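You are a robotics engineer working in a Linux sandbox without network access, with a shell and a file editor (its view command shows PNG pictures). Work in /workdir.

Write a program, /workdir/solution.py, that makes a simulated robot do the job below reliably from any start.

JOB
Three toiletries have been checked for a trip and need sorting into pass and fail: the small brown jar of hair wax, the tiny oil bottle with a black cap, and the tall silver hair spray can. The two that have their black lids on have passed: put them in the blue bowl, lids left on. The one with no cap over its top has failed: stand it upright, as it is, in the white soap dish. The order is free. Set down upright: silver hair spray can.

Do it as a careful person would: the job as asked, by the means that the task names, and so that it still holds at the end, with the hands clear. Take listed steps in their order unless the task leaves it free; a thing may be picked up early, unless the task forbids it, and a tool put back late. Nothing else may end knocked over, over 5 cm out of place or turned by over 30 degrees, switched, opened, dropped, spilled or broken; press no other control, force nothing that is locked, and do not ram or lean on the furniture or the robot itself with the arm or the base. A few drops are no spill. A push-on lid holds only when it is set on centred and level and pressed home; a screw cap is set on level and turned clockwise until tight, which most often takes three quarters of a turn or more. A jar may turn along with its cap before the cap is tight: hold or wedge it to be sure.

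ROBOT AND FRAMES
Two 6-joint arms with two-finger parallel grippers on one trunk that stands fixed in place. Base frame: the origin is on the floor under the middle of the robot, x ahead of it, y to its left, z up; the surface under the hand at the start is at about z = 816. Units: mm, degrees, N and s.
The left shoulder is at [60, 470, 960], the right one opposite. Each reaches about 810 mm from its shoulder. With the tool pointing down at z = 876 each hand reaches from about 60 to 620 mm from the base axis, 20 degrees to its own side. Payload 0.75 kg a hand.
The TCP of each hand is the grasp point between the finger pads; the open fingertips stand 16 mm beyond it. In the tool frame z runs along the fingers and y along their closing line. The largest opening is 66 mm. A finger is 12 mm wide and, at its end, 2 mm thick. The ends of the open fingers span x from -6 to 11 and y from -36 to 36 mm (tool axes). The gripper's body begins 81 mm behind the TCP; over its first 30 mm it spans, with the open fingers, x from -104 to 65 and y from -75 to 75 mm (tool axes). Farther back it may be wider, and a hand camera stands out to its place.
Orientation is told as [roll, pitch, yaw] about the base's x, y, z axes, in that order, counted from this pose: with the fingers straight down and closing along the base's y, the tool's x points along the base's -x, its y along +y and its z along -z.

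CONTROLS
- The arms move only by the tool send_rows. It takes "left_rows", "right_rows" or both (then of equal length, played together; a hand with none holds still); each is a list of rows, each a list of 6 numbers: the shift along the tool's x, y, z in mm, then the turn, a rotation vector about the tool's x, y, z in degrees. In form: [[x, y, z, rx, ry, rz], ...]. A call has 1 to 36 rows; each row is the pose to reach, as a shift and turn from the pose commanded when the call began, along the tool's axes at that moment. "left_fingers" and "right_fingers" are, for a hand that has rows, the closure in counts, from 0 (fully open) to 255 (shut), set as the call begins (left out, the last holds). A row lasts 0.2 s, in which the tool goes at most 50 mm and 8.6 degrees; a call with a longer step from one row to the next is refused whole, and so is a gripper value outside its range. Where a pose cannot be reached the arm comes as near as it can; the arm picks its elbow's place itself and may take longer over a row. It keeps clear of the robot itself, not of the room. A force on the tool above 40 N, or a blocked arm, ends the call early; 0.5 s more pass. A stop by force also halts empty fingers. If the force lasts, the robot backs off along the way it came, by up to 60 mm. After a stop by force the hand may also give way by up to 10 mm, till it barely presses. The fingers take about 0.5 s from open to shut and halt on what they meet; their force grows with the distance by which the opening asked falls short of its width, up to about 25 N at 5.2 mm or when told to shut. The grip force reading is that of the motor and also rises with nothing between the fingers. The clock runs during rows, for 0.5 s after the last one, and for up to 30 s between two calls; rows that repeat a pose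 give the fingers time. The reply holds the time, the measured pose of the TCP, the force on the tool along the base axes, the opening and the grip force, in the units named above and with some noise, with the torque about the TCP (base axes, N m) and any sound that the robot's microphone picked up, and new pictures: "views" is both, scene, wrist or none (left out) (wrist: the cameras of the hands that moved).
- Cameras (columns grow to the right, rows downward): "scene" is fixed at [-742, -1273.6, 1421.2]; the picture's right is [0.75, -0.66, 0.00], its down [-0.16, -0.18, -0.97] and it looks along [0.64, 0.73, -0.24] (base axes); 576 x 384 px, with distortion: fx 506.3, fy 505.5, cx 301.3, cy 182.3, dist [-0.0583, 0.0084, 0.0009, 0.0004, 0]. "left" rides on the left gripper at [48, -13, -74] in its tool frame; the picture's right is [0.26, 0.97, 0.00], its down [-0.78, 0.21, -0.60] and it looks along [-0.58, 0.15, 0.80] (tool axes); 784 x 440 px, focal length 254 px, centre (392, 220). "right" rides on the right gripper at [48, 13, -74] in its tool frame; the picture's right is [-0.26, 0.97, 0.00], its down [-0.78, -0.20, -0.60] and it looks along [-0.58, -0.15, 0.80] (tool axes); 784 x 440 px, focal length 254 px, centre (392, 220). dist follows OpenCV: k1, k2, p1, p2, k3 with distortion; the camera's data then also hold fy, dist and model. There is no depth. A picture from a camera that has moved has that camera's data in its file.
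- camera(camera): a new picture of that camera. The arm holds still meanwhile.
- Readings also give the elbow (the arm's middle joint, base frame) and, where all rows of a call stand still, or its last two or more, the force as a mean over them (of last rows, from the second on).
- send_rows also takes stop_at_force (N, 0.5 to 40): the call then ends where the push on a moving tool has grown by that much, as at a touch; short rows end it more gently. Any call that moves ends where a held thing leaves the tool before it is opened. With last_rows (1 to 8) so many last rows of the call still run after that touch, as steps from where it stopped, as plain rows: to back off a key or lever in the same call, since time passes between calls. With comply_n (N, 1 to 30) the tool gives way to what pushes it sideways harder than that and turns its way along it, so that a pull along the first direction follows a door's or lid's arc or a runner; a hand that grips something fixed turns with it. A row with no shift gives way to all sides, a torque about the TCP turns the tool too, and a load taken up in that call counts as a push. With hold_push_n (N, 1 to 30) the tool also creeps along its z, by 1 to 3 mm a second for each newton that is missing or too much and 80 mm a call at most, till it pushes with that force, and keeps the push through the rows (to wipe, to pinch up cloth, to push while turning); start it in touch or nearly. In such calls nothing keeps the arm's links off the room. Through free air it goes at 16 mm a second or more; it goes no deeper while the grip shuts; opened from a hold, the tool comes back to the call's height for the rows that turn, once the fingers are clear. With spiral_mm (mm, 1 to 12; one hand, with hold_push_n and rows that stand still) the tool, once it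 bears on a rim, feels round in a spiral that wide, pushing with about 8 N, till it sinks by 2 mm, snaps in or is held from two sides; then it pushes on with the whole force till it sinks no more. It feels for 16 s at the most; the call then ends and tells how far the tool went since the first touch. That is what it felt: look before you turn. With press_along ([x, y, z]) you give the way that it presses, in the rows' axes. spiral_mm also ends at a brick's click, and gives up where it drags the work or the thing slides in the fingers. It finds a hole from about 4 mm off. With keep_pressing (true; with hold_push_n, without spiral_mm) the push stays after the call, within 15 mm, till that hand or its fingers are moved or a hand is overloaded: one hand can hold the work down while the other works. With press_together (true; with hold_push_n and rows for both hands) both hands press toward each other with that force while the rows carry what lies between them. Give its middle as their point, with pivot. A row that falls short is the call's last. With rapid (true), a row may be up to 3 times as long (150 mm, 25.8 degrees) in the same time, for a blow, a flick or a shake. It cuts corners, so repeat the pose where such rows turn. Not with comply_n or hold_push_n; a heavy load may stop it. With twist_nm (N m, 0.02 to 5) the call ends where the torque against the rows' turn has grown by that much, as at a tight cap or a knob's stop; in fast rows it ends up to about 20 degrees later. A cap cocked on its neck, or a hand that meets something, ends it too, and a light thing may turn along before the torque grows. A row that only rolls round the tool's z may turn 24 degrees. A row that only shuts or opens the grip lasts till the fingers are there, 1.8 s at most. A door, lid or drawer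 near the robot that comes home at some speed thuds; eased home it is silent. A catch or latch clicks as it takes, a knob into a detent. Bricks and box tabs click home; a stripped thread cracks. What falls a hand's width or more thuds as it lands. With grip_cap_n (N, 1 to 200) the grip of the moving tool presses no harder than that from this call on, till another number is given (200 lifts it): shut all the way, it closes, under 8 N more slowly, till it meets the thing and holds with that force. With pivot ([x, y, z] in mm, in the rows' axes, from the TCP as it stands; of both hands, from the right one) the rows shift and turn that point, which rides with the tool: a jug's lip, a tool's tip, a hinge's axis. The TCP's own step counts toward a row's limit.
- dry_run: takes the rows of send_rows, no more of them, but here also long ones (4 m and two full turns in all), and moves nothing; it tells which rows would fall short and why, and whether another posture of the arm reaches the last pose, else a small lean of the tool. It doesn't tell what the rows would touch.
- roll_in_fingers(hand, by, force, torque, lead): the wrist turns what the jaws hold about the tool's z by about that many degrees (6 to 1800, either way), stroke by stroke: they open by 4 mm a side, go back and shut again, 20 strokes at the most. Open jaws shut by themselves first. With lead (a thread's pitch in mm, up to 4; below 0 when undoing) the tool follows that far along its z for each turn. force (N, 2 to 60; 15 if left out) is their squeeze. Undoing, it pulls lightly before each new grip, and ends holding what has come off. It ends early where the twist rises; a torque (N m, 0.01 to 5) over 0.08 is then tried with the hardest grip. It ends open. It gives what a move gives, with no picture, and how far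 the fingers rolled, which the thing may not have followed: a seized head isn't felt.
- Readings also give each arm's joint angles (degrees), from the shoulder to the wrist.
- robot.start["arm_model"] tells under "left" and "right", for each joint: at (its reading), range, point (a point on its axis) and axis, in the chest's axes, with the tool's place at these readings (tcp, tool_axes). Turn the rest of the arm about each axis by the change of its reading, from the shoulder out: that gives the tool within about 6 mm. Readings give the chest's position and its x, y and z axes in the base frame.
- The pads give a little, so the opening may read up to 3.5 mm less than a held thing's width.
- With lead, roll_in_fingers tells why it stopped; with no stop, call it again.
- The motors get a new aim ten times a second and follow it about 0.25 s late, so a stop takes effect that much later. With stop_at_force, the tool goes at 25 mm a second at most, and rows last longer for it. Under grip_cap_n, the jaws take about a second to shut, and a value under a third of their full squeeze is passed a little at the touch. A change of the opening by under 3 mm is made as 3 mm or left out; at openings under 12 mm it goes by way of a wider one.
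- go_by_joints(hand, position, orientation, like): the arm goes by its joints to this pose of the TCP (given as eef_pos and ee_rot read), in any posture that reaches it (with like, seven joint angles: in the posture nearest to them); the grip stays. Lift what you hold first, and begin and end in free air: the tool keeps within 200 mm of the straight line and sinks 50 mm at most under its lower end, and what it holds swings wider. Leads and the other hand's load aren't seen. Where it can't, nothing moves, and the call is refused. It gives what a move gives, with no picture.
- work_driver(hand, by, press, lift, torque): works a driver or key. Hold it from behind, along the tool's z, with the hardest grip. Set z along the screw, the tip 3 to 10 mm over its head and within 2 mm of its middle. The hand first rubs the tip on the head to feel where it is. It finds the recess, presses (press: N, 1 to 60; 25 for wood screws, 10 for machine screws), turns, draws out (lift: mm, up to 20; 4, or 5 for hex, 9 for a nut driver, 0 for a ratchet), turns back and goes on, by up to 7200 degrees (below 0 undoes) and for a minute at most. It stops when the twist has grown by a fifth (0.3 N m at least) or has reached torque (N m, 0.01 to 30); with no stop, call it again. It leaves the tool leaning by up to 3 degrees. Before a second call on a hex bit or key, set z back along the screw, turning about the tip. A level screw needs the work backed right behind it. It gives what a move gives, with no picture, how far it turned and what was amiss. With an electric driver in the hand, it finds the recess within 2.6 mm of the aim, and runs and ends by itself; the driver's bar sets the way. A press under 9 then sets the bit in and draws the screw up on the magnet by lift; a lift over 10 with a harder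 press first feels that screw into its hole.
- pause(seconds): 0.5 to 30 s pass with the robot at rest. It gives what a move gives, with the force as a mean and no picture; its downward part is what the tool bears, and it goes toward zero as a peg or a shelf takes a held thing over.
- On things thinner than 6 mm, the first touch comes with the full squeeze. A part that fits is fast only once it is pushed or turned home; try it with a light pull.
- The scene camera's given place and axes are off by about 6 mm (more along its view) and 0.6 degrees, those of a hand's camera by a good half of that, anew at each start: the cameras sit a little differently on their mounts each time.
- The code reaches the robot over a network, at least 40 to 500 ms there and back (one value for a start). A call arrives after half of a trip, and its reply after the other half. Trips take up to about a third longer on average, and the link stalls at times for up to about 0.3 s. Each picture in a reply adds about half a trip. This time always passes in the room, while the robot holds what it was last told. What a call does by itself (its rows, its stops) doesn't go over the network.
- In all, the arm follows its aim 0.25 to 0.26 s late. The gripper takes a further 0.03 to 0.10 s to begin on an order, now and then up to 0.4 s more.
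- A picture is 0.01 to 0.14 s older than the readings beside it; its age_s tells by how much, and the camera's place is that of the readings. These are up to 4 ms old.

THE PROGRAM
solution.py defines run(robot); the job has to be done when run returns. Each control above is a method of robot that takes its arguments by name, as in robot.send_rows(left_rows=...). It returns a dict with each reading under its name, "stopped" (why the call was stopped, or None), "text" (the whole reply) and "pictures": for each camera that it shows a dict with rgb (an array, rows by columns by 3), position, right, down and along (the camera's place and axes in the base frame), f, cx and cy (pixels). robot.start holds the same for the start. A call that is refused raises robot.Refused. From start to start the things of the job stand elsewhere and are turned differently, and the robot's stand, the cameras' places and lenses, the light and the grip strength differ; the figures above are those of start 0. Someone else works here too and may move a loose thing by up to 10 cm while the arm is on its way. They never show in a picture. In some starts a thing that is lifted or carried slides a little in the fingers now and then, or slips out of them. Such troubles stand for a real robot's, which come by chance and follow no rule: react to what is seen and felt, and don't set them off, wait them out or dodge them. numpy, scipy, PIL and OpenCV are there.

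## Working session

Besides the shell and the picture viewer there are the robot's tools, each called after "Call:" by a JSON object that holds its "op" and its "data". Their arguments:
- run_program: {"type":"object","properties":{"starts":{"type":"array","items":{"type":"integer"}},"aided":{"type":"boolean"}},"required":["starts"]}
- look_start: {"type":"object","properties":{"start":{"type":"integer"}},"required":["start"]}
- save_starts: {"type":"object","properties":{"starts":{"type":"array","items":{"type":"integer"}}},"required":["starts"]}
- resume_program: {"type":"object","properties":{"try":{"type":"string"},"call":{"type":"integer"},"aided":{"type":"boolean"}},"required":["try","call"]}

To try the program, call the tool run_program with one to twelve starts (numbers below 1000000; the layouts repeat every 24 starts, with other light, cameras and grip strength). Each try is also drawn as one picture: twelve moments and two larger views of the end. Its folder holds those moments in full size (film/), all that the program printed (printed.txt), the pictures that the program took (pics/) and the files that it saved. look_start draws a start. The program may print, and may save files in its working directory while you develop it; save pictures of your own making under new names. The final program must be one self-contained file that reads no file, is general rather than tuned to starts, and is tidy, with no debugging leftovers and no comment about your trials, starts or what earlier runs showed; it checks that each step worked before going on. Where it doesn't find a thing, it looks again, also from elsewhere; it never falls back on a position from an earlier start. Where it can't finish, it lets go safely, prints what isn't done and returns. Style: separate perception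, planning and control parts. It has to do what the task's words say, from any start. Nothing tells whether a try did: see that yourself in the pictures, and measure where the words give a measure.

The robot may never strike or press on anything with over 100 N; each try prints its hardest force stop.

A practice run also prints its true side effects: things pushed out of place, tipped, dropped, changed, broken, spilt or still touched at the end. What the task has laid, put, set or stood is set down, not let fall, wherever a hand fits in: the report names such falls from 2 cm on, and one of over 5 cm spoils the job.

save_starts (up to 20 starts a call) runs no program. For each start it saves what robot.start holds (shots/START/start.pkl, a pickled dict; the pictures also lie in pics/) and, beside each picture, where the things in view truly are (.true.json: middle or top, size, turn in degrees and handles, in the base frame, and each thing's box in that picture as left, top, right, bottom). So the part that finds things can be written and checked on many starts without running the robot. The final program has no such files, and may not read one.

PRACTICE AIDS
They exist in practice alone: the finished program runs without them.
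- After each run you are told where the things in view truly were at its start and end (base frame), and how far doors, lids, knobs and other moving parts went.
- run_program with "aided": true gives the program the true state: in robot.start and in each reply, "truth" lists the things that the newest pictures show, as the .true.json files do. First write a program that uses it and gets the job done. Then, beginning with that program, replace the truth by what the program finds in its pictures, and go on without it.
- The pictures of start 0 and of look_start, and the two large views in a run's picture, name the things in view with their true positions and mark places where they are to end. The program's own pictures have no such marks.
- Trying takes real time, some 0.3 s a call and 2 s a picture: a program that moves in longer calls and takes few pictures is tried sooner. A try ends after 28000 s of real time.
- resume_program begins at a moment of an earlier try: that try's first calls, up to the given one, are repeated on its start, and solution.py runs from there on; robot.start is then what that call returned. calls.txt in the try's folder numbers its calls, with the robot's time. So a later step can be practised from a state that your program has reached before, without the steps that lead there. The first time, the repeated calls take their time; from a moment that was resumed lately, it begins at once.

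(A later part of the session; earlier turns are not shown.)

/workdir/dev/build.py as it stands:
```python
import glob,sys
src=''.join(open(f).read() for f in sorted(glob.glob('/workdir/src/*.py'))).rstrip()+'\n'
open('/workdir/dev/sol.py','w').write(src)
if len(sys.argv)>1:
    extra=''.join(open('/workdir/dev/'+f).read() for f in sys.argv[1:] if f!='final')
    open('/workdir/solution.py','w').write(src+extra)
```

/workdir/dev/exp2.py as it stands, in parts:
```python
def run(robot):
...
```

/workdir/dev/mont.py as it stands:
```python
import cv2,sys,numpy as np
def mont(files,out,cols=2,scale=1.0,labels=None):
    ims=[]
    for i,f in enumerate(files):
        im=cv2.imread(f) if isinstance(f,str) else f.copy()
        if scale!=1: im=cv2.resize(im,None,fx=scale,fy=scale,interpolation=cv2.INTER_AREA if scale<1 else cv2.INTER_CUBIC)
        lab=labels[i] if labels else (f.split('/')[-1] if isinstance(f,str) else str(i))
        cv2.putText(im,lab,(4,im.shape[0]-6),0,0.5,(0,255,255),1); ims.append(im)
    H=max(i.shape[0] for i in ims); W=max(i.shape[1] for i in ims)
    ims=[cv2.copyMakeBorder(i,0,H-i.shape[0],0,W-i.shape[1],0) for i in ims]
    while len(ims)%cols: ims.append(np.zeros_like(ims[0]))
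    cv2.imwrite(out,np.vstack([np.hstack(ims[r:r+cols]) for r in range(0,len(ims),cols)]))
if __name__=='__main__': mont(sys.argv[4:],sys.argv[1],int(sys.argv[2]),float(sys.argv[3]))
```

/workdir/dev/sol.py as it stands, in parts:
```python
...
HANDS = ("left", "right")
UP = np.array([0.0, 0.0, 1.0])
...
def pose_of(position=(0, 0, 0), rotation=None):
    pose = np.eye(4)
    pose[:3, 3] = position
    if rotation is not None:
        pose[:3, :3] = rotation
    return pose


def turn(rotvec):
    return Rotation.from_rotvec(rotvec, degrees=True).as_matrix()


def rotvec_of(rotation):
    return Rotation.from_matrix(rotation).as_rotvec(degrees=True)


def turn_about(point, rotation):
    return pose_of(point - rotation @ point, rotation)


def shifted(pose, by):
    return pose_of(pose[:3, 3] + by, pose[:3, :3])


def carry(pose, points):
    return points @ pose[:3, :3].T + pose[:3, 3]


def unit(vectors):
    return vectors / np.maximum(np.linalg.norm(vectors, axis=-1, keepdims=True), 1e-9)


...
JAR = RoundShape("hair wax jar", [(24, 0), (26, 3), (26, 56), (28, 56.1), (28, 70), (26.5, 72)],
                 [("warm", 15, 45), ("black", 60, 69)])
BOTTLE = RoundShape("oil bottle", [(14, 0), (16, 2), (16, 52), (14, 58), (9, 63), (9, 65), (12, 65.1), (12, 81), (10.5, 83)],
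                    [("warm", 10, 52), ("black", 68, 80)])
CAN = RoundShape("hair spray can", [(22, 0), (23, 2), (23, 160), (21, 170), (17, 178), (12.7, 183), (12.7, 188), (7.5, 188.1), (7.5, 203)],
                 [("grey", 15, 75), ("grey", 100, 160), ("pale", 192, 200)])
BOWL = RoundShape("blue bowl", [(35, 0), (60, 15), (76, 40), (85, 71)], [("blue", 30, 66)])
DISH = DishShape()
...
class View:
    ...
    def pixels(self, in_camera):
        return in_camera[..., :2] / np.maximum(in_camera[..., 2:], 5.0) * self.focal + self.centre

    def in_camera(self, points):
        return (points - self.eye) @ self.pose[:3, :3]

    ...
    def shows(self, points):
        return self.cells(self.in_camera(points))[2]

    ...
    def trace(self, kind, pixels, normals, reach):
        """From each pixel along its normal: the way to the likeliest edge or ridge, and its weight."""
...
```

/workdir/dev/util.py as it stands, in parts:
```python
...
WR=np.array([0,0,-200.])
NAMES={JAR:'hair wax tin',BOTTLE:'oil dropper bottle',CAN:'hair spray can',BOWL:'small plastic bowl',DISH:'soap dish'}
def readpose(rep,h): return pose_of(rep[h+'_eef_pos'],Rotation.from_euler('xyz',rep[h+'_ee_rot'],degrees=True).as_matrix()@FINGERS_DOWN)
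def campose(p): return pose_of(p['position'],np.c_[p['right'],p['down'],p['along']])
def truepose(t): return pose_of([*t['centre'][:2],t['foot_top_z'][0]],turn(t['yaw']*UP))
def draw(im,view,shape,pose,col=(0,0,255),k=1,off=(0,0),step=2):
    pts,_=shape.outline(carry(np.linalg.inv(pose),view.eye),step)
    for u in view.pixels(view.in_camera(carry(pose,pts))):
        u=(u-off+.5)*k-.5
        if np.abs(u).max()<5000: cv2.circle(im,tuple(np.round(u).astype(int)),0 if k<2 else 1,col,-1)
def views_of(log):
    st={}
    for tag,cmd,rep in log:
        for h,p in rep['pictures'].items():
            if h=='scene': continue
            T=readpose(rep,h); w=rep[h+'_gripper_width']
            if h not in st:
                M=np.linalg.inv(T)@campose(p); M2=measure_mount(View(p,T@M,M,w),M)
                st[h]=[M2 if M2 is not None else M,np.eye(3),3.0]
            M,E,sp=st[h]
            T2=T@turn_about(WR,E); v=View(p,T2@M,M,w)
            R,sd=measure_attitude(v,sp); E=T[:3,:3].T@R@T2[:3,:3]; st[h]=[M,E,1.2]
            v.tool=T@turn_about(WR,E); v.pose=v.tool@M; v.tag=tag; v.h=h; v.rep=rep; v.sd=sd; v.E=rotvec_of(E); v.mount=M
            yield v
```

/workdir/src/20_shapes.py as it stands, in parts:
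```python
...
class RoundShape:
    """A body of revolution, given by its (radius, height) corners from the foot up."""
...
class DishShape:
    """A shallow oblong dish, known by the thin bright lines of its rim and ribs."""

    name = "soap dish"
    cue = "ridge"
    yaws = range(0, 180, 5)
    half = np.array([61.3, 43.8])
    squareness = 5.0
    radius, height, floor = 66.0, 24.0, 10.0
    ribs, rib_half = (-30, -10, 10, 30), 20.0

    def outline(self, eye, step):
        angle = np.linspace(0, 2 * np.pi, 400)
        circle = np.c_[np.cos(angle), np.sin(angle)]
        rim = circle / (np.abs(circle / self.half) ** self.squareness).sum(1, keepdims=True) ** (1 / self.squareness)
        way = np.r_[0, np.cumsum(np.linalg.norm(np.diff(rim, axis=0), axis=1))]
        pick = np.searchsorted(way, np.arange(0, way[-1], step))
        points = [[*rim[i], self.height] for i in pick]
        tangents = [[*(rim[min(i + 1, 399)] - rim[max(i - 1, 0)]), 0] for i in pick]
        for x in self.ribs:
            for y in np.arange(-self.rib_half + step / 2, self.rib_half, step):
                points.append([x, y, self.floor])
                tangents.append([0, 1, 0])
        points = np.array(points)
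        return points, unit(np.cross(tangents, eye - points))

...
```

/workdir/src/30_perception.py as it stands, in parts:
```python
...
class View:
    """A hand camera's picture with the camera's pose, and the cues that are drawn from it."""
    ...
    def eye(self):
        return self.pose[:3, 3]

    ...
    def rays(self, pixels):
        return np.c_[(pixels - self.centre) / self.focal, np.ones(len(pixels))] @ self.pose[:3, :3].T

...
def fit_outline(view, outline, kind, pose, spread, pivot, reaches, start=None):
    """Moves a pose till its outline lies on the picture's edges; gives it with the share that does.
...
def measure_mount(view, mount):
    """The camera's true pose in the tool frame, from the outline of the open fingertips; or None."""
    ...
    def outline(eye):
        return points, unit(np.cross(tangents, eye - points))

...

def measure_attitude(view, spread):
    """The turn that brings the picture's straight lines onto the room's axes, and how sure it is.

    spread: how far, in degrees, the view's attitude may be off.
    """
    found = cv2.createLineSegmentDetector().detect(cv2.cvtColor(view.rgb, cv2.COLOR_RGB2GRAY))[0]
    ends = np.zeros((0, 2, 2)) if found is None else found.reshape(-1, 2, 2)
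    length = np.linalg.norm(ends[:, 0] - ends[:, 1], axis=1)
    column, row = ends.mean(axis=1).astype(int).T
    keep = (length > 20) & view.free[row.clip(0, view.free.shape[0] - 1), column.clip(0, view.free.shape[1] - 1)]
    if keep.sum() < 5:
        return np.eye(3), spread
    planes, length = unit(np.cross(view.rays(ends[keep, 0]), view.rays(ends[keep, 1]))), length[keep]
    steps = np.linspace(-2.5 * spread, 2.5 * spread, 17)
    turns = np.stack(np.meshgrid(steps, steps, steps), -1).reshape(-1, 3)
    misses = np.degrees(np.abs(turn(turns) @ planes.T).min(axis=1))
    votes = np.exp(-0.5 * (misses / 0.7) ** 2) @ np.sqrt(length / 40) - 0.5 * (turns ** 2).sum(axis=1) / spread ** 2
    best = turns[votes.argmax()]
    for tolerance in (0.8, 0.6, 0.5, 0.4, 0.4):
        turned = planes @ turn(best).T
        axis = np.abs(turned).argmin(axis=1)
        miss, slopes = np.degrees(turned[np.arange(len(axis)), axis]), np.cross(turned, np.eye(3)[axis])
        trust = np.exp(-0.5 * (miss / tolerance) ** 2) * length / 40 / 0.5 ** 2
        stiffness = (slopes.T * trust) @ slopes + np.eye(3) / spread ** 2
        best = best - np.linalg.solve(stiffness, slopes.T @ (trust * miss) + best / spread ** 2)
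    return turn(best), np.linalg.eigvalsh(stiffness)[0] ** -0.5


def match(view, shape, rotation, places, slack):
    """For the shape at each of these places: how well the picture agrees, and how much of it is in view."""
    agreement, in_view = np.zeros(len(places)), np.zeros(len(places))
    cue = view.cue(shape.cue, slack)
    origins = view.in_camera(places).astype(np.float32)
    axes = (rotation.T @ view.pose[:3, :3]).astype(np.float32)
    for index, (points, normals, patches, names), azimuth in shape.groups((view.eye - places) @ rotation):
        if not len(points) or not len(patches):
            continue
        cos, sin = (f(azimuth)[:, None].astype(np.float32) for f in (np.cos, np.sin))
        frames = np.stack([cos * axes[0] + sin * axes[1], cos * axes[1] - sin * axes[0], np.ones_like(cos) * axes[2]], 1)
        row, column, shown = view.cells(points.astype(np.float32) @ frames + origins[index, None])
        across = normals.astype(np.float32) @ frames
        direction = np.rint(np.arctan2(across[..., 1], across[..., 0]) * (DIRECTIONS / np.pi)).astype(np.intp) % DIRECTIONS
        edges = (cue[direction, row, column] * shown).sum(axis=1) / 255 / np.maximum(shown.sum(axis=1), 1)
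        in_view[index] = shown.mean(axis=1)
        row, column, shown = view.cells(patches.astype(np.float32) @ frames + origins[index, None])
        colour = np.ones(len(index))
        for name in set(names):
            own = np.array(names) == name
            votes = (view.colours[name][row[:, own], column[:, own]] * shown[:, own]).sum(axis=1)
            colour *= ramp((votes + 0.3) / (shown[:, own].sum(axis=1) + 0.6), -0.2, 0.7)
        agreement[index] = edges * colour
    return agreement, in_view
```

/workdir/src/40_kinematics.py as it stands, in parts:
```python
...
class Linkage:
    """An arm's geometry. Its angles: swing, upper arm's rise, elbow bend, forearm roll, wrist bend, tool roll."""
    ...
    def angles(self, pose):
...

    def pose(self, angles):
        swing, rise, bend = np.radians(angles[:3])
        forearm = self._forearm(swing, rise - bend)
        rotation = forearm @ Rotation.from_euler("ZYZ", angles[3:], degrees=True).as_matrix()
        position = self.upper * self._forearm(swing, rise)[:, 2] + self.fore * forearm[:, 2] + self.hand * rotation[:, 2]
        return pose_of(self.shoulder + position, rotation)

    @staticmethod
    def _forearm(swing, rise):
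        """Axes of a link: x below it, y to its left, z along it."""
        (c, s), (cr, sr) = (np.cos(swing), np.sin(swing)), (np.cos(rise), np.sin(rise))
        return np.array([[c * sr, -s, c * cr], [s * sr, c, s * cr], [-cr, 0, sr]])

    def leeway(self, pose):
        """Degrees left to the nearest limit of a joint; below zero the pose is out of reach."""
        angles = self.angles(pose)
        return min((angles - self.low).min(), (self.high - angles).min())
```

```bash
cd /workdir; python3 - <<'E'
f='src/30_perception.py'; s=open(f).read()
a=s.index("def measure_attitude"); b=s.index("def match(")
s=s[:a]+'''def straight_lines(view):
    """The picture's straight lines, each as the normal of its plane through the eye, and their weights."""
    found = cv2.createLineSegmentDetector().detect(cv2.cvtColor(view.rgb, cv2.COLOR_RGB2GRAY))[0]
    ends = np.zeros((0, 2, 2)) if found is None else found.reshape(-1, 2, 2)
    length = np.linalg.norm(ends[:, 0] - ends[:, 1], axis=1)
    column, row = ends.mean(axis=1).astype(int).T
    keep = (length > 20) & view.free[row.clip(0, view.free.shape[0] - 1), column.clip(0, view.free.shape[1] - 1)]
    return unit(np.cross(view.rays(ends[keep, 0]), view.rays(ends[keep, 1]))), length[keep] / 40


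def vote_attitude(planes, weights, covariance, span):
    """The turn, of up to span degrees about each axis, that brings most lines onto the room's axes."""
    steps = np.linspace(-span, span, 2 * int(max(span / 0.8, 4)) + 1)
    turns = np.stack(np.meshgrid(steps, steps, steps), -1).reshape(-1, 3)
    misses = np.degrees(np.abs(turn(turns).astype(np.float32) @ planes.T.astype(np.float32)).min(axis=1))
    cost = 0.25 * ((turns @ np.linalg.inv(covariance)) * turns).sum(axis=1)
    return turns[np.argmax(np.exp(-0.5 * (misses / 0.7) ** 2) @ np.sqrt(weights) - cost)]


def measure_attitude(view, covariance):
    """The turn that the room's lines call for in the view's attitude, and the information behind it."""
    planes, weights = straight_lines(view)
    best, prior = vote_attitude(planes, weights, covariance, 2.5), np.linalg.inv(covariance)
    for tolerance in (0.8, 0.6, 0.5, 0.4, 0.4):
        turned = planes @ turn(best).T
        axis = np.abs(turned).argmin(axis=1)
        miss, slopes = np.degrees(turned[np.arange(len(axis)), axis]), np.cross(turned, np.eye(3)[axis])
        trust = np.exp(-0.5 * (miss / tolerance) ** 2) * weights / 0.6 ** 2
        information = (slopes.T * trust) @ slopes
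        best = best - np.linalg.solve(information + prior, slopes.T @ (trust * miss) + prior @ best)
    return best, information


'''+s[b:]
open(f,'w').write(s)
f='src/40_kinematics.py'; s=open(f).read()
s=s.replace('''    @staticmethod
    def _forearm''','''    def axes(self, angles):
        """The turn of the tool for one degree at each joint, as columns."""
        rotation = self.pose(angles)[:3, :3]
        return np.array([rotvec_of(self.pose(angles + step)[:3, :3] @ rotation.T) for step in np.eye(6)]).T

    @staticmethod
    def _forearm''')
open(f,'w').write(s)
E
python3 dev/build.py; cd dev; python3 - <<'E'
s=open('util.py').read()
s=s[:s.index('def views_of')]+'''
SIG=np.array([.7,.7,1.,2.5,2.5,2.5])
def views_of(log):
    st0=log[0][2]; last=None; items=[]
    for tag,cmd,rep in log:
        if 'clock' not in rep: rep={**last,**rep}
        last=rep
        items+=[(tag,h,p,readpose(rep,h),rep[h+'_gripper_width']) for h,p in rep['pictures'].items() if h!='scene']
    for hand in HANDS:
        K=Linkage(st0['arm_model'][hand],pose_of(st0['chest position'])); its=[i for i in items if i[1]==hand]
        tag,h,p,T,w=its[0]; M=np.linalg.inv(T)@campose(p); M=measure_mount(View(p,T@M,M,w),M)
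        P=np.diag(SIG**2); ls=[straight_lines(View(p,T@M,M,w)) for tag,h,p,T,w in its[1:3]]
        J=K.axes(K.angles(its[2][3])); w0=vote_attitude(np.vstack([l[0] for l in ls]),np.concatenate([l[1] for l in ls]),J@P@J.T,12)
        d=P@J.T@np.linalg.solve(J@P@J.T,w0)
        for tag,h,p,T,w in its[1:]:
            q=K.angles(T); T1=K.pose(q+d); J=K.axes(q+d); Pw=J@P@J.T+.35**2*np.eye(3)
            v=View(p,T1@M,M,w); r,H=measure_attitude(v,Pw); Rt=turn(r)@T1[:3,:3]
            d=d+P@J.T@np.linalg.solve(Pw,r); P=P-P@J.T@H@np.linalg.inv(np.eye(3)+Pw@H)@J@P
            T2=K.pose(q+d); v.tool=T2@turn_about(WR,T2[:3,:3].T@Rt); v.pose=v.tool@M
            v.tag=tag;v.h=h;v.r=r;v.d=d;v.q=q;v.K=K;v.mount=M;v.w=w
            yield v
def local(v,sh,P0,span=20,step=2.,zs=(0,)):
    g=np.arange(-span,span+.1,step); D=np.stack(np.meshgrid(g,g,zs),-1).reshape(-1,3)
    dist=np.linalg.norm(P0[:3,3]+[0,0,sh.height/2]-v.eye); a,vis=match(v,sh,P0[:3,:3],P0[:3,3]+D,int(max(1,round(2.2*254/dist))))
    k=np.argmax(a*np.minimum(vis/.5,1)); return shifted(P0,D[k]),a[k],vis[k]
def load():
    out=[]
    for d in pickle.load(open('views.pkl','rb')):
        v=View(d['pic'],d['pose'],d['mount'],d['w']); v.__dict__.update({k:x for k,x in d.items() if k!='pic'}); yield v
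'''
open('util.py','w').write(s)
E
cat > a7.py <<'E'
from util import *
import glob
from scipy.optimize import least_squares
out=[];DD=[]
for f in sorted(glob.glob('../runs/00[34]*/log.pkl')):
    L=pickle.load(open(f,'rb')); TR={}
    for l in L:
        for t in l[2].get('truth',[]):
            if 'centre' in t: TR[t['name']]=t
    V=list(views_of(L))
    for v in V:
        v.fits={}
        for sh,n in NAMES.items():
            P0=truepose(TR[n])
            if np.linalg.norm(P0[:3,3]-v.eye)>520: continue
            P,a,vis=local(v,sh,P0,24,3,(-16,-8,0,8,16))
            if vis<.6 or a<.4: continue
            P,share=fit_outline(v,lambda e:sh.outline(e,3),sh.cue,P,[15,15,15,.3,.3,2],np.array([0,0,sh.height/2]),(3,2,1.5,1))
            if share>.45: v.fits[sh.name]=(P,P0,a,share)
        out.append(dict(pic=dict(rgb=v.rgb,f=v.focal,cx=392,cy=220),pose=v.pose,mount=v.mount,w=v.w,TR=TR,tag=v.tag,h=v.h,run=f.split('/')[2],fits=v.fits))
    for h in HANDS:
        W=[v for v in V if v.h==h and v.fits]
        def res(d):
            r=[]
            for v in W:
                C=v.K.pose(v.q+d)@v.mount; e=np.median([x[1][:3,3]-x[0][:3,3] for x in v.fits.values()],0)
                r+=[*(rotvec_of(C[:3,:3]@v.pose[:3,:3].T)/.3),*((C[:3,3]-v.eye-e)/2.5)]
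            return np.r_[r,d/5]
        s=least_squares(res,W[-1].d,loss='soft_l1'); R=s.fun[:-6].reshape(-1,6); DD.append(s.x)
        E=np.array([x[0][:3,3]-x[1][:3,3] for v in W for x in v.fits.values()])
        print(f.split('/')[2],h,'ekf',W[-1].d,'true',s.x,'rms',np.sqrt((R[:,:3]**2).mean()).round(1)*.3,(np.sqrt((R[:,3:]**2).mean())*2.5).round(1),'objerr',E.mean(0),E.std(0),'innov',np.array([np.abs(v.r).max() for v in V if v.h==h]))
print(np.mean(DD,0),np.std(DD,0))
pickle.dump(out,open('views.pkl','wb'))
E
time python3 a7.py
```

```text
003_start1 left ekf [-0.   0.2 -0.3  1.2 -0.9  2. ] true [-0.9  0.8  0.4  1.4 -1.   1.1] rms 0.18 1.7 objerr [ 6.   1.2 -3.3] [1.5 3.7 6.7] innov [0.3 0.2 0.2 0.3 0.1 0.2 0.1 0.2 0.2 0.2 0.1 0.2]
003_start1 right ekf [ 0.3 -0.1  0.2 -1.2  1.4 -0.8] true [-0.2  0.2 -0.7 -1.1  2.5 -1.4] rms 0.18 3.1 objerr [-1.8  2.5 -6.6] [2.6 4.9 3.6] innov [0.6 0.7 0.3 0.2 0.3 0.2 0.3 0.2 0.1 0.2 0.2 0.1]
004_start0 left ekf [-1.   0.  -0.1  4.  -1.9  2.8] true [-2.3  0.7  0.6  4.3 -1.9  1.6] rms 0.12 2.8 objerr [10.7  5.7  0.1] [1.8 1.5 3.4] innov [0.6 0.7 0.6 0.2 0.1 0.1]
004_start0 right ekf [ 0.5  0.1 -0.1 -2.3 -1.4 -0. ] true [ 1.7  0.4  0.2 -2.6 -1.3  1.2] rms 0.15 1.3 objerr [ 9.  -2.4 -0.7] [2.2 3.  3.3] innov [0.3 0.3 0.3 0.2 0.2 0.1 0. ]
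004_start11 left ekf [-0.3  0.1 -0.1  0.1 -1.1  1.9] true [-0.7  0.7  0.2  0.2 -0.9  1.5] rms 0.06 1.8 objerr [ 4.3 -0.1 -1.8] [1.3 2.1 4. ] innov [0.5 0.1 0.1 0.  0.1 0.2]
004_start11 right ekf [ 1.1 -0.1  0.3 -5.3 -0.6 -1.3] true [ 2.2 -0.3 -0.4 -5.5  0.  -0.2] rms 0.09 1.8 objerr [ 9.2 -3.6 -3.3] [3.3 6.1 3.7] innov [0.8 0.6 0.7 0.5 0.1]
004_start2 left ekf [-0.   0.1 -0.2  2.3 -1.4 -3.5] true [-1.7  0.7  0.2  2.7 -1.1 -5.1] rms 0.18 2.7 objerr [10.1  6.3 -3.8] [3.  2.  6.4] innov [0.3 0.4 0.2 0.2 0.1]
004_start2 right ekf [ 0.1 -0.1  0.2  0.5 -0.1 -1. ] true [-0.3  0.1 -0.2  0.6  0.4 -1.4] rms 0.18 2.2 objerr [-2.7  2.4 -4.8] [2.2 3.1 4.3] innov [1.  0.6 0.3 0.1]
004_start21 left ekf [ 0.1 -0.1  0.1 -0.3  0.8  0.4] true [ 0.3 -0.7 -1.4 -0.3  1.7  0.6] rms 0.09 2.9 objerr [-2.6 -0.2 -4.3] [2.1 0.8 4.7] innov [0.3 0.3 0.1 0.1 0.1]
004_start21 right ekf [ 0.4  0.  -0.  -1.1 -0.2 -0.8] true [ 0.4  0.9  0.5 -1.1  0.1 -0.8] rms 0.12 3.2 objerr [ 3.6  3.7 -3.8] [3.6 5.8 6.2] innov [0.4 0.2 0.3 0.2 0.2 0.1 0.2]
004_start6 left ekf [ 0.3 -0.1  0.1 -1.3  0.5  2.6] true [ 0.7 -0.3 -1.1 -1.5  1.6  3. ] rms 0.12 2.7 objerr [-1.8 -3.9 -7.6] [1.4 3.4 6.3] innov [0.2 0.3 0.4 0.2 0.1]
004_start6 right ekf [-1.5 -0.1  0.3 10.  -3.5 -0.5] true [-3.2  3.3  3.2 10.6 -2.6 -2.2] rms 0.18 3.1 objerr [-5.4 21.2 -9.9] [3.5 1.9 1.7] innov [0.4 0.9 1.4 0.6 0.5 0.3 0.2]
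004_start8 left ekf [ 0.2 -0.2  0.5 -0.6  1.6  3.1] true [ 0.9 -1.1 -1.5 -0.7  2.7  3.8] rms 0.12 2.1 objerr [-6.7 -1.  -5. ] [0.8 2.5 3. ] innov [0.5 0.3 0.3 0.2 0.1 0.3]
004_start8 right ekf [ 0.3 -0.1  0.1 -2.3 -0.8 -0.4] true [ 1.4  0.4 -0.  -2.5 -0.1  0.6] rms 0.15 4.6 objerr [ 8.3 -2.  -8.2] [2.4 5.4 8.7] innov [0.2 0.3 0.4 0. ]
[-0.1  0.4  0.   0.3  0.   0.2] [1.5 1.  1.1 3.6 1.6 2.2]
real	0m31.650s
user	0m31.076s
sys	0m1.229s
```

```bash
cd /workdir/dev; sed -i 's/SIG=np.array(.*/SIG=np.array([1.2,1,1,3.,1.8,2.2])/' util.py; cat > a8.py <<'E'
from util import *
import sol
from scipy.optimize import least_squares
V=list(load())
def collect(sh,maxd):
    out=[]
    for v in V:
        if sh.name in v.fits:
            P,P0,a,share=v.fits[sh.name]
            if np.linalg.norm(P[:3,3]+[0,0,sh.height/2]-v.eye)<maxd: out.append([v,P,P0])
    return out
def resid(v,sh,P,step=1.5):
    pts,nr=sh.outline(carry(np.linalg.inv(P),v.eye),step); W=carry(P,pts); k=v.shows(W); pts,nr,W=pts[k],nr[k],W[k]
    seen=v.in_camera(W); ac=nr@P[:3,:3].T@v.pose[:3,:3]
    way,w=v.trace(sh.cue,v.pixels(seen),unit(ac[:,:2]),2)
    return pts,nr,way*seen[:,2]/v.focal*np.linalg.norm(ac[:,:2],axis=1),w
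np.set_printoptions(precision=2)
for sh,maxd in((JAR,260),(BOTTLE,260),(CAN,300),(BOWL,420),(DISH,330)):
    C=collect(sh,maxd); A=[]
    for c in C:
        v,P,P0=c
        P,share=fit_outline(v,lambda e:sh.outline(e,2),sh.cue,P,[15,15,15,.3,.3,2],np.array([0,0,sh.height/2]),(2,1.5,1)); c[1]=P
        A.append(np.c_[resid(v,sh,P)])
    A=np.vstack(A); A=A[A[:,7]>.4]
    print(sh.name,len(C),'err',np.mean([c[1][:3,3]-c[2][:3,3] for c in C],0))
    if sh is DISH:
        rim=A[A[:,2]>20]; ang=np.degrees(np.arctan2(np.abs(rim[:,1]),np.abs(rim[:,0]))); sg=np.sign((rim[:,3:5]*rim[:,:2]).sum(1))
        print([ (a,round(np.median((rim[:,6]*sg)[(ang>=a)&(ang<a+8)]),2)) for a in range(0,90,8)])
        for x in sh.ribs:
            k=(A[:,2]<20)&(A[:,0]==x); print(x,np.median(A[k,6]*np.sign(A[k,3])).round(2),k.sum())
        continue
    zs=sh.corners[:,1]
    for r,z in sh.corners:
        k=np.abs(A[:,2]-z)<.01
        if k.sum()>5: print('  ring',r,z,k.sum(),'side',np.median(A[k&(np.abs(A[:,5])<.5),6]).round(2) if (k&(np.abs(A[:,5])<.5)).any() else '-','end',np.median(A[k&(np.abs(A[:,5])>=.5),6]).round(2) if (k&(np.abs(A[:,5])>=.5)).any() else '-')
    limb=A[np.abs(A[:,2,None]-zs).min(1)>.01]; st=4 if sh is not CAN else 8
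    print('  limb',[(z,round(float(np.median(limb[k,6])),2)) for z in range(0,int(sh.height),st) for k in [(limb[:,2]>=z)&(limb[:,2]<z+st)] if k.sum()>4])
ims=[]
for sh,tag in((JAR,'jar75'),(BOTTLE,'bot75'),(CAN,'can85'),(DISH,'dishlow'),(BOWL,'A')):
    v,P,P0=[c for c in collect(sh,600) if c[0].tag==tag][-1]
    u=v.pixels(v.in_camera(carry(P,sh.outline(carry(np.linalg.inv(P),v.eye),3)[0]))); lo=np.maximum(u.min(0)-8,0).astype(int); hi=(u.max(0)+8).astype(int)
    im=v.rgb[lo[1]:hi[1],lo[0]:hi[0],::-1]; k=min(470/im.shape[0],420/im.shape[1]); im=cv2.resize(im,None,fx=k,fy=k,interpolation=cv2.INTER_CUBIC); draw(im,v,sh,P,k=k,off=lo,step=3); ims.append(im)
cv2.imwrite('../view/a.png',np.hstack([cv2.copyMakeBorder(i,0,472-i.shape[0],0,4,0) for i in ims]))
E
python3 a8.py 2>&1 | sed 's/np.float64//g'
```

```text
hair wax jar 22 err [ 0.22  3.35 -4.38]
  ring 26.0 3.0 726 side 0.32 end -
  ring 28.0 56.1 313 side -0.09 end -
  ring 28.0 70.0 724 side -0.12 end 0.08
  ring 26.5 72.0 706 side - end 0.0
  limb [(0, 0.26), (4, 0.32), (8, 0.14), (12, -0.03), (16, -0.29), (20, -0.17), (24, -0.02), (28, 0.12), (32, 0.14), (36, 0.19), (40, 0.29), (44, 0.43), (56, -0.03), (60, 0.04), (64, 0.09), (68, 0.13)]
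oil bottle 12 err [ 1.23  6.14 -7.21]
  ring 16.0 2.0 362 side -0.03 end 0.01
  ring 16.0 52.0 71 side -1.87 end -
  ring 14.0 58.0 34 side -0.74 end 0.83
  ring 12.0 65.1 11 side -0.63 end -
  ring 12.0 81.0 112 side -0.24 end 0.02
  ring 10.5 83.0 98 side - end 0.02
  limb [(0, -0.08), (4, -0.04), (8, 0.1), (12, 0.1), (16, 0.14), (20, 0.07), (24, 0.11), (28, 0.1), (32, -0.48), (36, -0.28), (40, -0.05), (44, -0.07), (48, -0.58), (52, -2.31), (56, -1.04), (64, -0.16), (68, -0.11), (72, -0.08), (76, -0.14), (80, 0.06)]
hair spray can 21 err [3.2  1.47 1.01]
  ring 22.0 0.0 137 side 0.23 end 0.16
  ring 23.0 2.0 242 side 0.02 end -
  ring 23.0 160.0 113 side 0.16 end -
  ring 21.0 170.0 173 side -0.23 end -
  ring 17.0 178.0 93 side 0.06 end 0.16
  ring 12.7 188.0 310 side -0.2 end -0.06
  ring 7.5 203.0 252 side -1.15 end -0.33
  limb [(0, 0.14), (8, 0.12), (16, 0.03), (24, -0.1), (32, -0.16), (40, -0.27), (48, -0.38), (56, -0.33), (64, -0.27), (72, -0.14), (80, -0.07), (88, -0.03), (96, 0.0), (104, -0.01), (112, 0.0), (120, 0.02), (128, 0.05), (136, 0.06), (144, 0.0), (152, 0.0), (160, 0.35), (168, 0.27), (176, 0.22), (184, 0.47), (192, 0.1), (200, -0.39)]
blue bowl 16 err [ 1.89  1.68 -3.99]
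  ring 76.0 40.0 9 side -1.03 end -
  ring 85.0 71.0 4371 side 0.02 end -0.0
  limb [(56, -0.06), (60, -0.02), (64, -0.01)]
soap dish 13 err [ 2.81  1.79 -3.32]
[(0, (-0.01)), (8, (0.03)), (16, (0.11)), (24, (-0.51)), (32, (-0.46)), (40, (0.55)), (48, (0.32)), (56, (0.01)), (64, (-0.1)), (72, (-0.13)), (80, (-0.16)), (88, (-0.11))]
-30 -1.3 348
-10 -0.46 351
10 0.26 351
30 1.1 351
```

View /workdir/view/a.png

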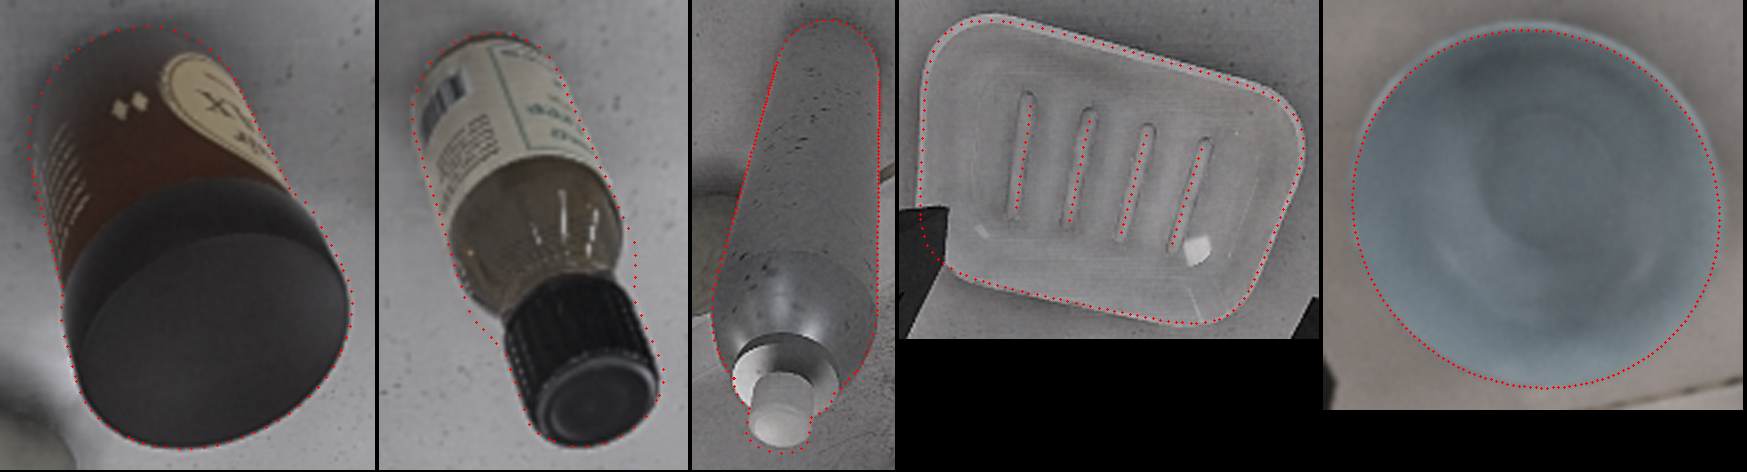

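```bash
cd /workdir; python3 - <<'E'
f='src/20_shapes.py'; s=open(f).read()
a=s.index("    half = np.array([61.3"); b=s.index("        for x in self.ribs:")
s=s[:a]+'''    half, corner = np.array([61.3, 43.6]), 21.0
    radius, height, floor = 68.0, 24.0, 10.0
    ribs, rib_half = (-31.2, -10.4, 10.4, 31.2), 21.0

    def outline(self, eye, step):
        angle = np.radians(np.arange(0.5, 360, 1.0))
        circle = np.c_[np.cos(angle), np.sin(angle)]
        rim = np.sign(circle) * (self.half - self.corner) + self.corner * circle
        rim = np.vstack([rim, rim[:1]])
        way = np.r_[0, np.cumsum(np.linalg.norm(np.diff(rim, axis=0), axis=1))]
        here, ahead = (np.c_[[np.interp(np.arange(0, way[-1] - 1, step) + k, way, c) for c in rim.T]].T for k in (0, 0.5))
        points = [[*point, self.height] for point in here]
        tangents = [[*tangent, 0] for tangent in ahead - here]
'''+s[b:]
a=s.index("JAR = "); b=s.index("DISH = ")
s=s[:a]+'''JAR = RoundShape("hair wax jar", [(24, 0), (26, 2), (26, 56), (27.8, 56.1), (27.8, 70), (26.5, 71.6)],
                 [("warm", 15, 45), ("black", 60, 69)])
BOTTLE = RoundShape("oil bottle", [(14, 0), (16, 2), (16, 46), (14.6, 51), (11.5, 55.5), (8.5, 58), (8.5, 65),
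                                   (11.7, 65.1), (11.7, 81), (10.3, 82.6)],
                    [("warm", 10, 50), ("black", 68, 80)])
CAN = RoundShape("hair spray can", [(22, 0), (23, 1.5), (23, 163), (21.5, 169), (17.5, 177.5), (12.7, 183),
                                    (12.7, 188), (7.3, 188.1), (7.3, 200), (6, 202.5)],
                 [("grey", 15, 75), ("grey", 100, 160), ("pale", 192, 199)])
BOWL = RoundShape("blue bowl", [(35, 0), (58, 15), (74, 40), (84, 70.5)], [("blue", 30, 66)])
'''+s[b:]
open(f,'w').write(s)
E
python3 dev/build.py; cd dev; python3 a7.py | cut -c1-150 | tail -4; python3 a8.py 2>&1 | sed 's/np.float64//g' | grep -v '^  ring' ; cat > a9.py <<'E'
from util import *
D=pickle.load(open('views.pkl','rb')); keys=sorted({(d['run'],d['h']) for d in D}); names=[s.name for s in NAMES]; H={s.name:s.height for s in NAMES}
A=[];b=[];lab=[]
for d in D:
    for n,(P,P0,a,share) in d['fits'].items():
        e=P[:3,3]-P0[:3,3]; ray=P[:3,3]+[0,0,H[n]*.7]-d['pose'][:3,3]; k=keys.index((d['run'],d['h']))
        for i in range(3):
            r=np.zeros(3*len(keys)+10); r[3*k+i]=1; r[-10+names.index(n)]=ray[i]/100; r[-5+names.index(n)]=ray[i]/100*np.linalg.norm(ray)/300; A.append(r); b.append(e[i]); lab.append(n)
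A=np.array(A);b=np.array(b); np.set_printoptions(precision=2)
x=np.linalg.lstsq(A[:,:-5],b,rcond=None)[0]; print(names,x[-5:],(A[:,:-5]@x-b).std(),x[:-5].reshape(-1,3).mean(0))
x=np.linalg.lstsq(A,b,rcond=None)[0]; print(x[-10:],(A@x-b).std(),x[:-10].reshape(-1,3).mean(0))
E
python3 a9.py
```

```text
004_start6 right ekf [-2.3  0.2 -0.2 10.2 -2.6 -1.3] true [-3.3  3.3  3.6 10.6 -3.  -2.3] rms 0.18 2.9 objerr [ 0.3 18.9 -5.3] [5.2 3.2 3.8] innov [0.
004_start8 left ekf [ 0.2 -0.5  0.5 -0.6  1.2  3.1] true [ 0.9 -1.1 -1.5 -0.7  2.7  3.9] rms 0.12 3.0 objerr [-5.1 -1.6 -7.7] [1.2 5.4 5. ] innov [0.3
004_start8 right ekf [ 0.5 -0.1  0.1 -2.3 -0.7 -0.2] true [ 1.3  0.2  0.2 -2.5 -0.5  0.6] rms 0.12 4.9 objerr [ 5.9 -2.3 -4.4] [3.  3.6 8. ] innov [0.
[-0.1  0.3  0.   0.3 -0.1  0.2] [1.5 1.  1.2 3.6 1.6 2.2]
hair wax jar 22 err [-0.37  2.75 -2.98]
  limb [(0, 0.02), (4, 0.08), (8, 0.12), (12, -0.02), (16, -0.33), (20, -0.38), (24, -0.2), (28, -0.06), (32, -0.01), (36, 0.03), (40, 0.1), (44, 0.19), (56, -0.07), (60, -0.01), (64, 0.02), (68, 0.08)]
oil bottle 15 err [ 2.68  6.11 -5.72]
  limb [(0, 0.27), (4, 0.08), (8, 0.03), (12, 0.09), (16, 0.11), (20, -0.09), (24, -0.22), (28, 0.15), (32, -0.39), (36, -0.1), (40, 0.13), (44, -0.19), (48, -1.07), (52, -0.38), (64, 0.16), (68, 0.13), (72, 0.06), (76, -0.02), (80, -0.01)]
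hair spray can 21 err [1.63 1.77 0.75]
  limb [(0, 0.14), (8, 0.14), (16, 0.02), (24, -0.21), (32, -0.21), (40, -0.28), (48, -0.38), (56, -0.35), (64, -0.28), (72, -0.17), (80, -0.08), (88, -0.04), (96, -0.0), (104, -0.02), (112, 0.0), (120, 0.01), (128, 0.05), (136, 0.06), (144, 0.01), (152, -0.01), (160, 0.05), (168, 0.48), (176, 0.33), (184, 0.44), (192, 0.33), (200, 0.37)]
blue bowl 16 err [0.23 1.72 0.06]
  limb []
soap dish 13 err [ 2.03  0.96 -3.1 ]
[(0, (0.04)), (8, (0.05)), (16, (-0.23)), (24, (-0.96)), (32, (-1.08)), (40, (-0.53)), (48, (0.05)), (56, (0.07)), (64, (0.05)), (72, (0.04)), (80, (0.01)), (88, (0.04))]
-31.2 -0.19 359
-10.4 -0.04 363
10.4 -0.01 362
31.2 0.06 363
['hair wax jar', 'oil bottle', 'hair spray can', 'blue bowl', 'soap dish'] [ 1.03  3.17  0.83 -0.76  1.92] 3.2008205284016276 [ 0.85  0.98 -0.17]
[-0.15  2.12 -0.17  0.89 -0.52  0.78  0.7   0.73 -1.42  1.58] 3.161901623173027 [ 1.07  1.   -0.71]
```

```bash
cd /workdir; python3 - <<'E'
f='src/20_shapes.py'; s=open(f).read()
s=s.replace("np.array([61.3, 43.6]), 21.0","np.array([60.7, 43.1]), 24.0").replace("(-31.2, -10.4, 10.4, 31.2)","(-30.9, -10.3, 10.3, 30.9)")
a=s.index("JAR = "); b=s.index("CAN = ")
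s=s[:a]+'''JAR = RoundShape("hair wax jar", [(24, 0), (25.7, 2), (25.7, 56), (27.7, 56.1), (27.7, 70), (26.3, 71.6)],
                 [("warm", 15, 45), ("black", 60, 69)])
BOTTLE = RoundShape("oil bottle", [(14, 0), (15.6, 2), (15.6, 45), (13.8, 50), (10.8, 54.5), (8.5, 57), (8.5, 64),
                                   (11.6, 64.1), (11.6, 80), (10.2, 81.6)],
                    [("warm", 10, 50), ("black", 68, 79)])
'''+s[b:]
s=s.replace("(21.5, 169), (17.5, 177.5), (12.7, 183),\n                                    (12.7, 188), (7.3, 188.1), (7.3, 200), (6, 202.5)]","(21.8, 169), (17.9, 177.5), (13, 183),\n                                    (13, 188), (7.5, 188.1), (7.5, 200), (6.3, 202.7)]")
open(f,'w').write(s)
E
python3 dev/build.py; cd dev; cat > a10.py <<'E'
from util import *
np.set_printoptions(precision=2)
xs=np.arange(170,640,4.); ys=np.arange(-420,500,4.); G=np.stack(np.meshgrid(xs,ys,[816.]),-1).reshape(-1,3)
tt={}
for v in load():
    if v.tag not in('A','B'): continue
    o=[]
    for sh,n in NAMES.items():
        t=time.time(); P0=truepose(v.TR[n]); k=v.shows(G+[0,0,sh.height*.1])|v.shows(G+[0,0,sh.height*.9]); pl=G[k]; 
        best=np.zeros(len(pl)); bv=np.zeros(len(pl))
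        for yaw in sh.yaws[::2]:
            a,vis=match(v,sh,turn(yaw*UP),pl,2); a=a*(vis>.45); bv=np.where(a>best,vis,bv); best=np.maximum(best,a)
        d=np.linalg.norm(pl[:,:2]-P0[:2,3],axis=1); near=d<30; far=d>40
        i=np.flatnonzero(far)[best[far].argmax()]
        j=np.flatnonzero(near)[best[near].argmax()] if near.any() else None
        o.append((f'{best[j]:.2f}/{bv[j]:.1f}' if j is not None and best[j]>0 else '   -    ')+f' f{best[i]:.2f}/{bv[i]:.1f}({pl[i,0]:.0f},{pl[i,1]:4.0f})'); tt[sh.name]=time.time()-t
    print(v.run[9:].ljust(2),v.h[0],v.tag,' | '.join(o))
print(tt)
E
python3 a10.py
```

```text
0  l A 0.31/0.5 f0.28/0.6(214, 284) |    -     f0.61/0.5(302, -84) |    -     f0.73/0.5(214, 312) |    -     f0.16/0.8(570, 452) | 0.82/0.8 f0.52/0.9(462, 220)
0  l B    -     f0.12/0.5(630, 496) |    -     f0.12/0.5(610,  16) | 0.92/0.9 f0.46/0.7(418,  48) |    -     f0.17/0.6(386, 228) | 0.92/0.9 f0.67/0.5(398, 176)
0  r A 0.77/1.0 f0.59/0.6(206,-120) | 0.88/0.8 f0.27/1.0(306,-100) |    -     f0.55/1.0(258,-292) | 0.89/0.9 f0.34/0.9(378,-296) | 0.76/0.8 f0.65/0.8(634, -52)
0  r B    -     f0.16/0.5(370, -84) |    -     f0.14/0.5(574, 400) | 0.81/1.0 f0.47/0.8(498,  32) | 0.84/0.7 f0.28/0.8(386,-228) | 0.64/0.5 f0.63/0.8(634, -48)
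11 l A 0.86/1.0 f0.42/0.7(202, 256) | 0.16/1.0 f0.37/1.0(346,  16) | 0.73/1.0 f0.55/0.8(242, 128) | 0.77/0.6 f0.41/0.5(394,-192) | 0.80/1.0 f0.47/1.0(282, 104)
11 l B    -     f0.15/0.6(562, 484) |    -     f0.17/0.5(562, 468) |    -     f0.49/0.5(318, 312) |    -     f0.16/0.5(378,  88) | 0.57/0.9 f0.56/0.5(406,  24)
11 r A 0.95/1.0 f0.45/0.5(298, 124) | 0.85/0.6 f0.46/1.0(334,  24) |    -     f0.62/0.6(218,-220) | 0.87/1.0 f0.30/1.0(386,-200) |    -     f0.69/0.6(602, -40)
11 r B    -     f0.12/0.5(610, -28) |    -     f0.15/0.5(598, 392) |    -     f0.54/0.6(638, -40) | 0.81/0.5 f0.36/0.5(382,-120) |    -     f0.59/0.7(622, -52)
2  l A 0.83/1.0 f0.34/0.6(210, 260) | 0.81/1.0 f0.41/1.0(330,  84) | 0.75/0.6 f0.59/0.5(214, 228) | 0.22/0.5 f0.28/0.5(422,-192) | 0.72/1.0 f0.51/0.5(502, 184)
2  l B    -     f0.12/0.6(626, 136) |    -     f0.11/0.5(598, 488) | 0.77/1.0 f0.49/0.5(330, 312) |    -     f0.13/0.8(586, 492) | 0.64/0.9 f0.51/0.8(442, 112)
2  r A 0.95/1.0 f0.63/0.7(194,-120) | 0.75/1.0 f0.45/1.0(310,  80) | 0.68/0.6 f0.49/0.6(638,   0) | 0.87/1.0 f0.29/1.0(366,-212) | 0.76/0.6 f0.67/0.5(322, 340)
2  r B    -     f0.10/0.5(638, 460) |    -     f0.13/0.5(506, 352) | 0.13/0.6 f0.40/0.5(366,  72) | 0.83/0.7 f0.30/0.6(370, -48) |    -     f0.64/0.5(474, 348)
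21 l A 0.85/0.6 f0.51/1.0(226, 240) | 0.87/1.0 f0.49/0.7(402, -76) | 0.87/1.0 f0.58/0.5(226,  92) |    -     f0.15/1.0(598, 440) | 0.68/1.0 f0.64/0.6(626, 104)
21 l B 0.19/0.5 f0.10/1.0(606, 392) | 0.01/0.5 f0.44/0.5(414, -84) | 0.84/0.7 f0.45/0.6(546, 156) |    -     f0.17/0.6(610, 448) | 0.73/1.0 f0.51/0.6(574,   4)
21 r A 0.96/0.9 f0.64/0.6(206,-116) | 0.45/0.5 f0.49/1.0(418, -96) |    -     f0.65/0.5(230, -44) | 0.85/0.9 f0.27/1.0(422,-236) | 0.49/0.5 f0.53/0.8(598, -20)
21 r B 0.96/1.0 f0.43/0.5(614, 408) | 0.12/0.5 f0.42/1.0(406, -80) | 0.64/0.6 f0.50/0.6(534, 204) | 0.83/0.9 f0.24/1.0(422,-236) | 0.32/0.5 f0.56/0.6(602, -36)
6  l A 0.87/1.0 f0.32/1.0(194, 260) | 0.87/1.0 f0.40/1.0(318,  52) | 0.90/1.0 f0.53/1.0(198, 496) | 0.89/0.6 f0.34/0.5(290,-184) | 0.71/1.0 f0.65/0.5(602,  92)
6  l B 0.01/0.5 f0.07/1.0(438,  64) |    -     f0.14/0.5(562, 496) | 0.87/1.0 f0.48/1.0(514, 224) |    -     f0.14/0.8(534, 160) | 0.62/1.0 f0.61/0.7(598, 168)
6  r A 0.87/0.5 f0.43/0.5(314,  80) | 0.69/1.0 f0.52/0.6(306,  72) |    -     f0.64/0.6(190, 184) | 0.87/1.0 f0.30/1.0(294,-108) |    -     f0.55/1.0(606,  32)
6  r B 0.94/0.5 f0.23/0.6(334,  84) |    -     f0.39/0.7(322,  52) | 0.89/0.9 f0.69/0.8(474, 272) | 0.83/0.6 f0.25/0.5(278,-120) | 0.66/1.0 f0.73/0.5(622,  52)
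8  l A 0.93/1.0 f0.45/1.0(194, 252) | 0.83/1.0 f0.53/1.0(346, -52) |    -     f0.78/1.0(258, 248) | 0.75/0.5 f0.19/0.6(550, 484) | 0.90/1.0 f0.53/0.5(626, 104)
8  l B 0.15/0.5 f0.19/0.6(546, 476) | 0.02/0.5 f0.41/0.5(370, -40) | 0.88/0.9 f0.43/0.6(486,  36) |    -     f0.14/0.5(386,-104) | 0.45/0.5 f0.63/0.5(602, -24)
8  r A 0.91/0.6 f0.55/0.5(206,-116) | 0.82/1.0 f0.46/0.9(366, -36) |    -     f0.58/1.0(258,-248) | 0.80/1.0 f0.23/1.0(382,-240) | 0.74/0.5 f0.59/0.5(626, -24)
8  r B 0.69/0.5 f0.19/0.5(586, 412) |    -     f0.40/0.6(386, -48) | 0.81/1.0 f0.49/0.7(366,-104) | 0.74/0.6 f0.25/0.7(382,-180) |    -     f0.45/0.5(454, 212)
{'hair wax jar': 0.10743451118469238, 'oil bottle': 0.0568995475769043, 'hair spray can': 0.08057355880737305, 'blue bowl': 0.060372352600097656, 'soap dish': 0.9125576019287109}
```

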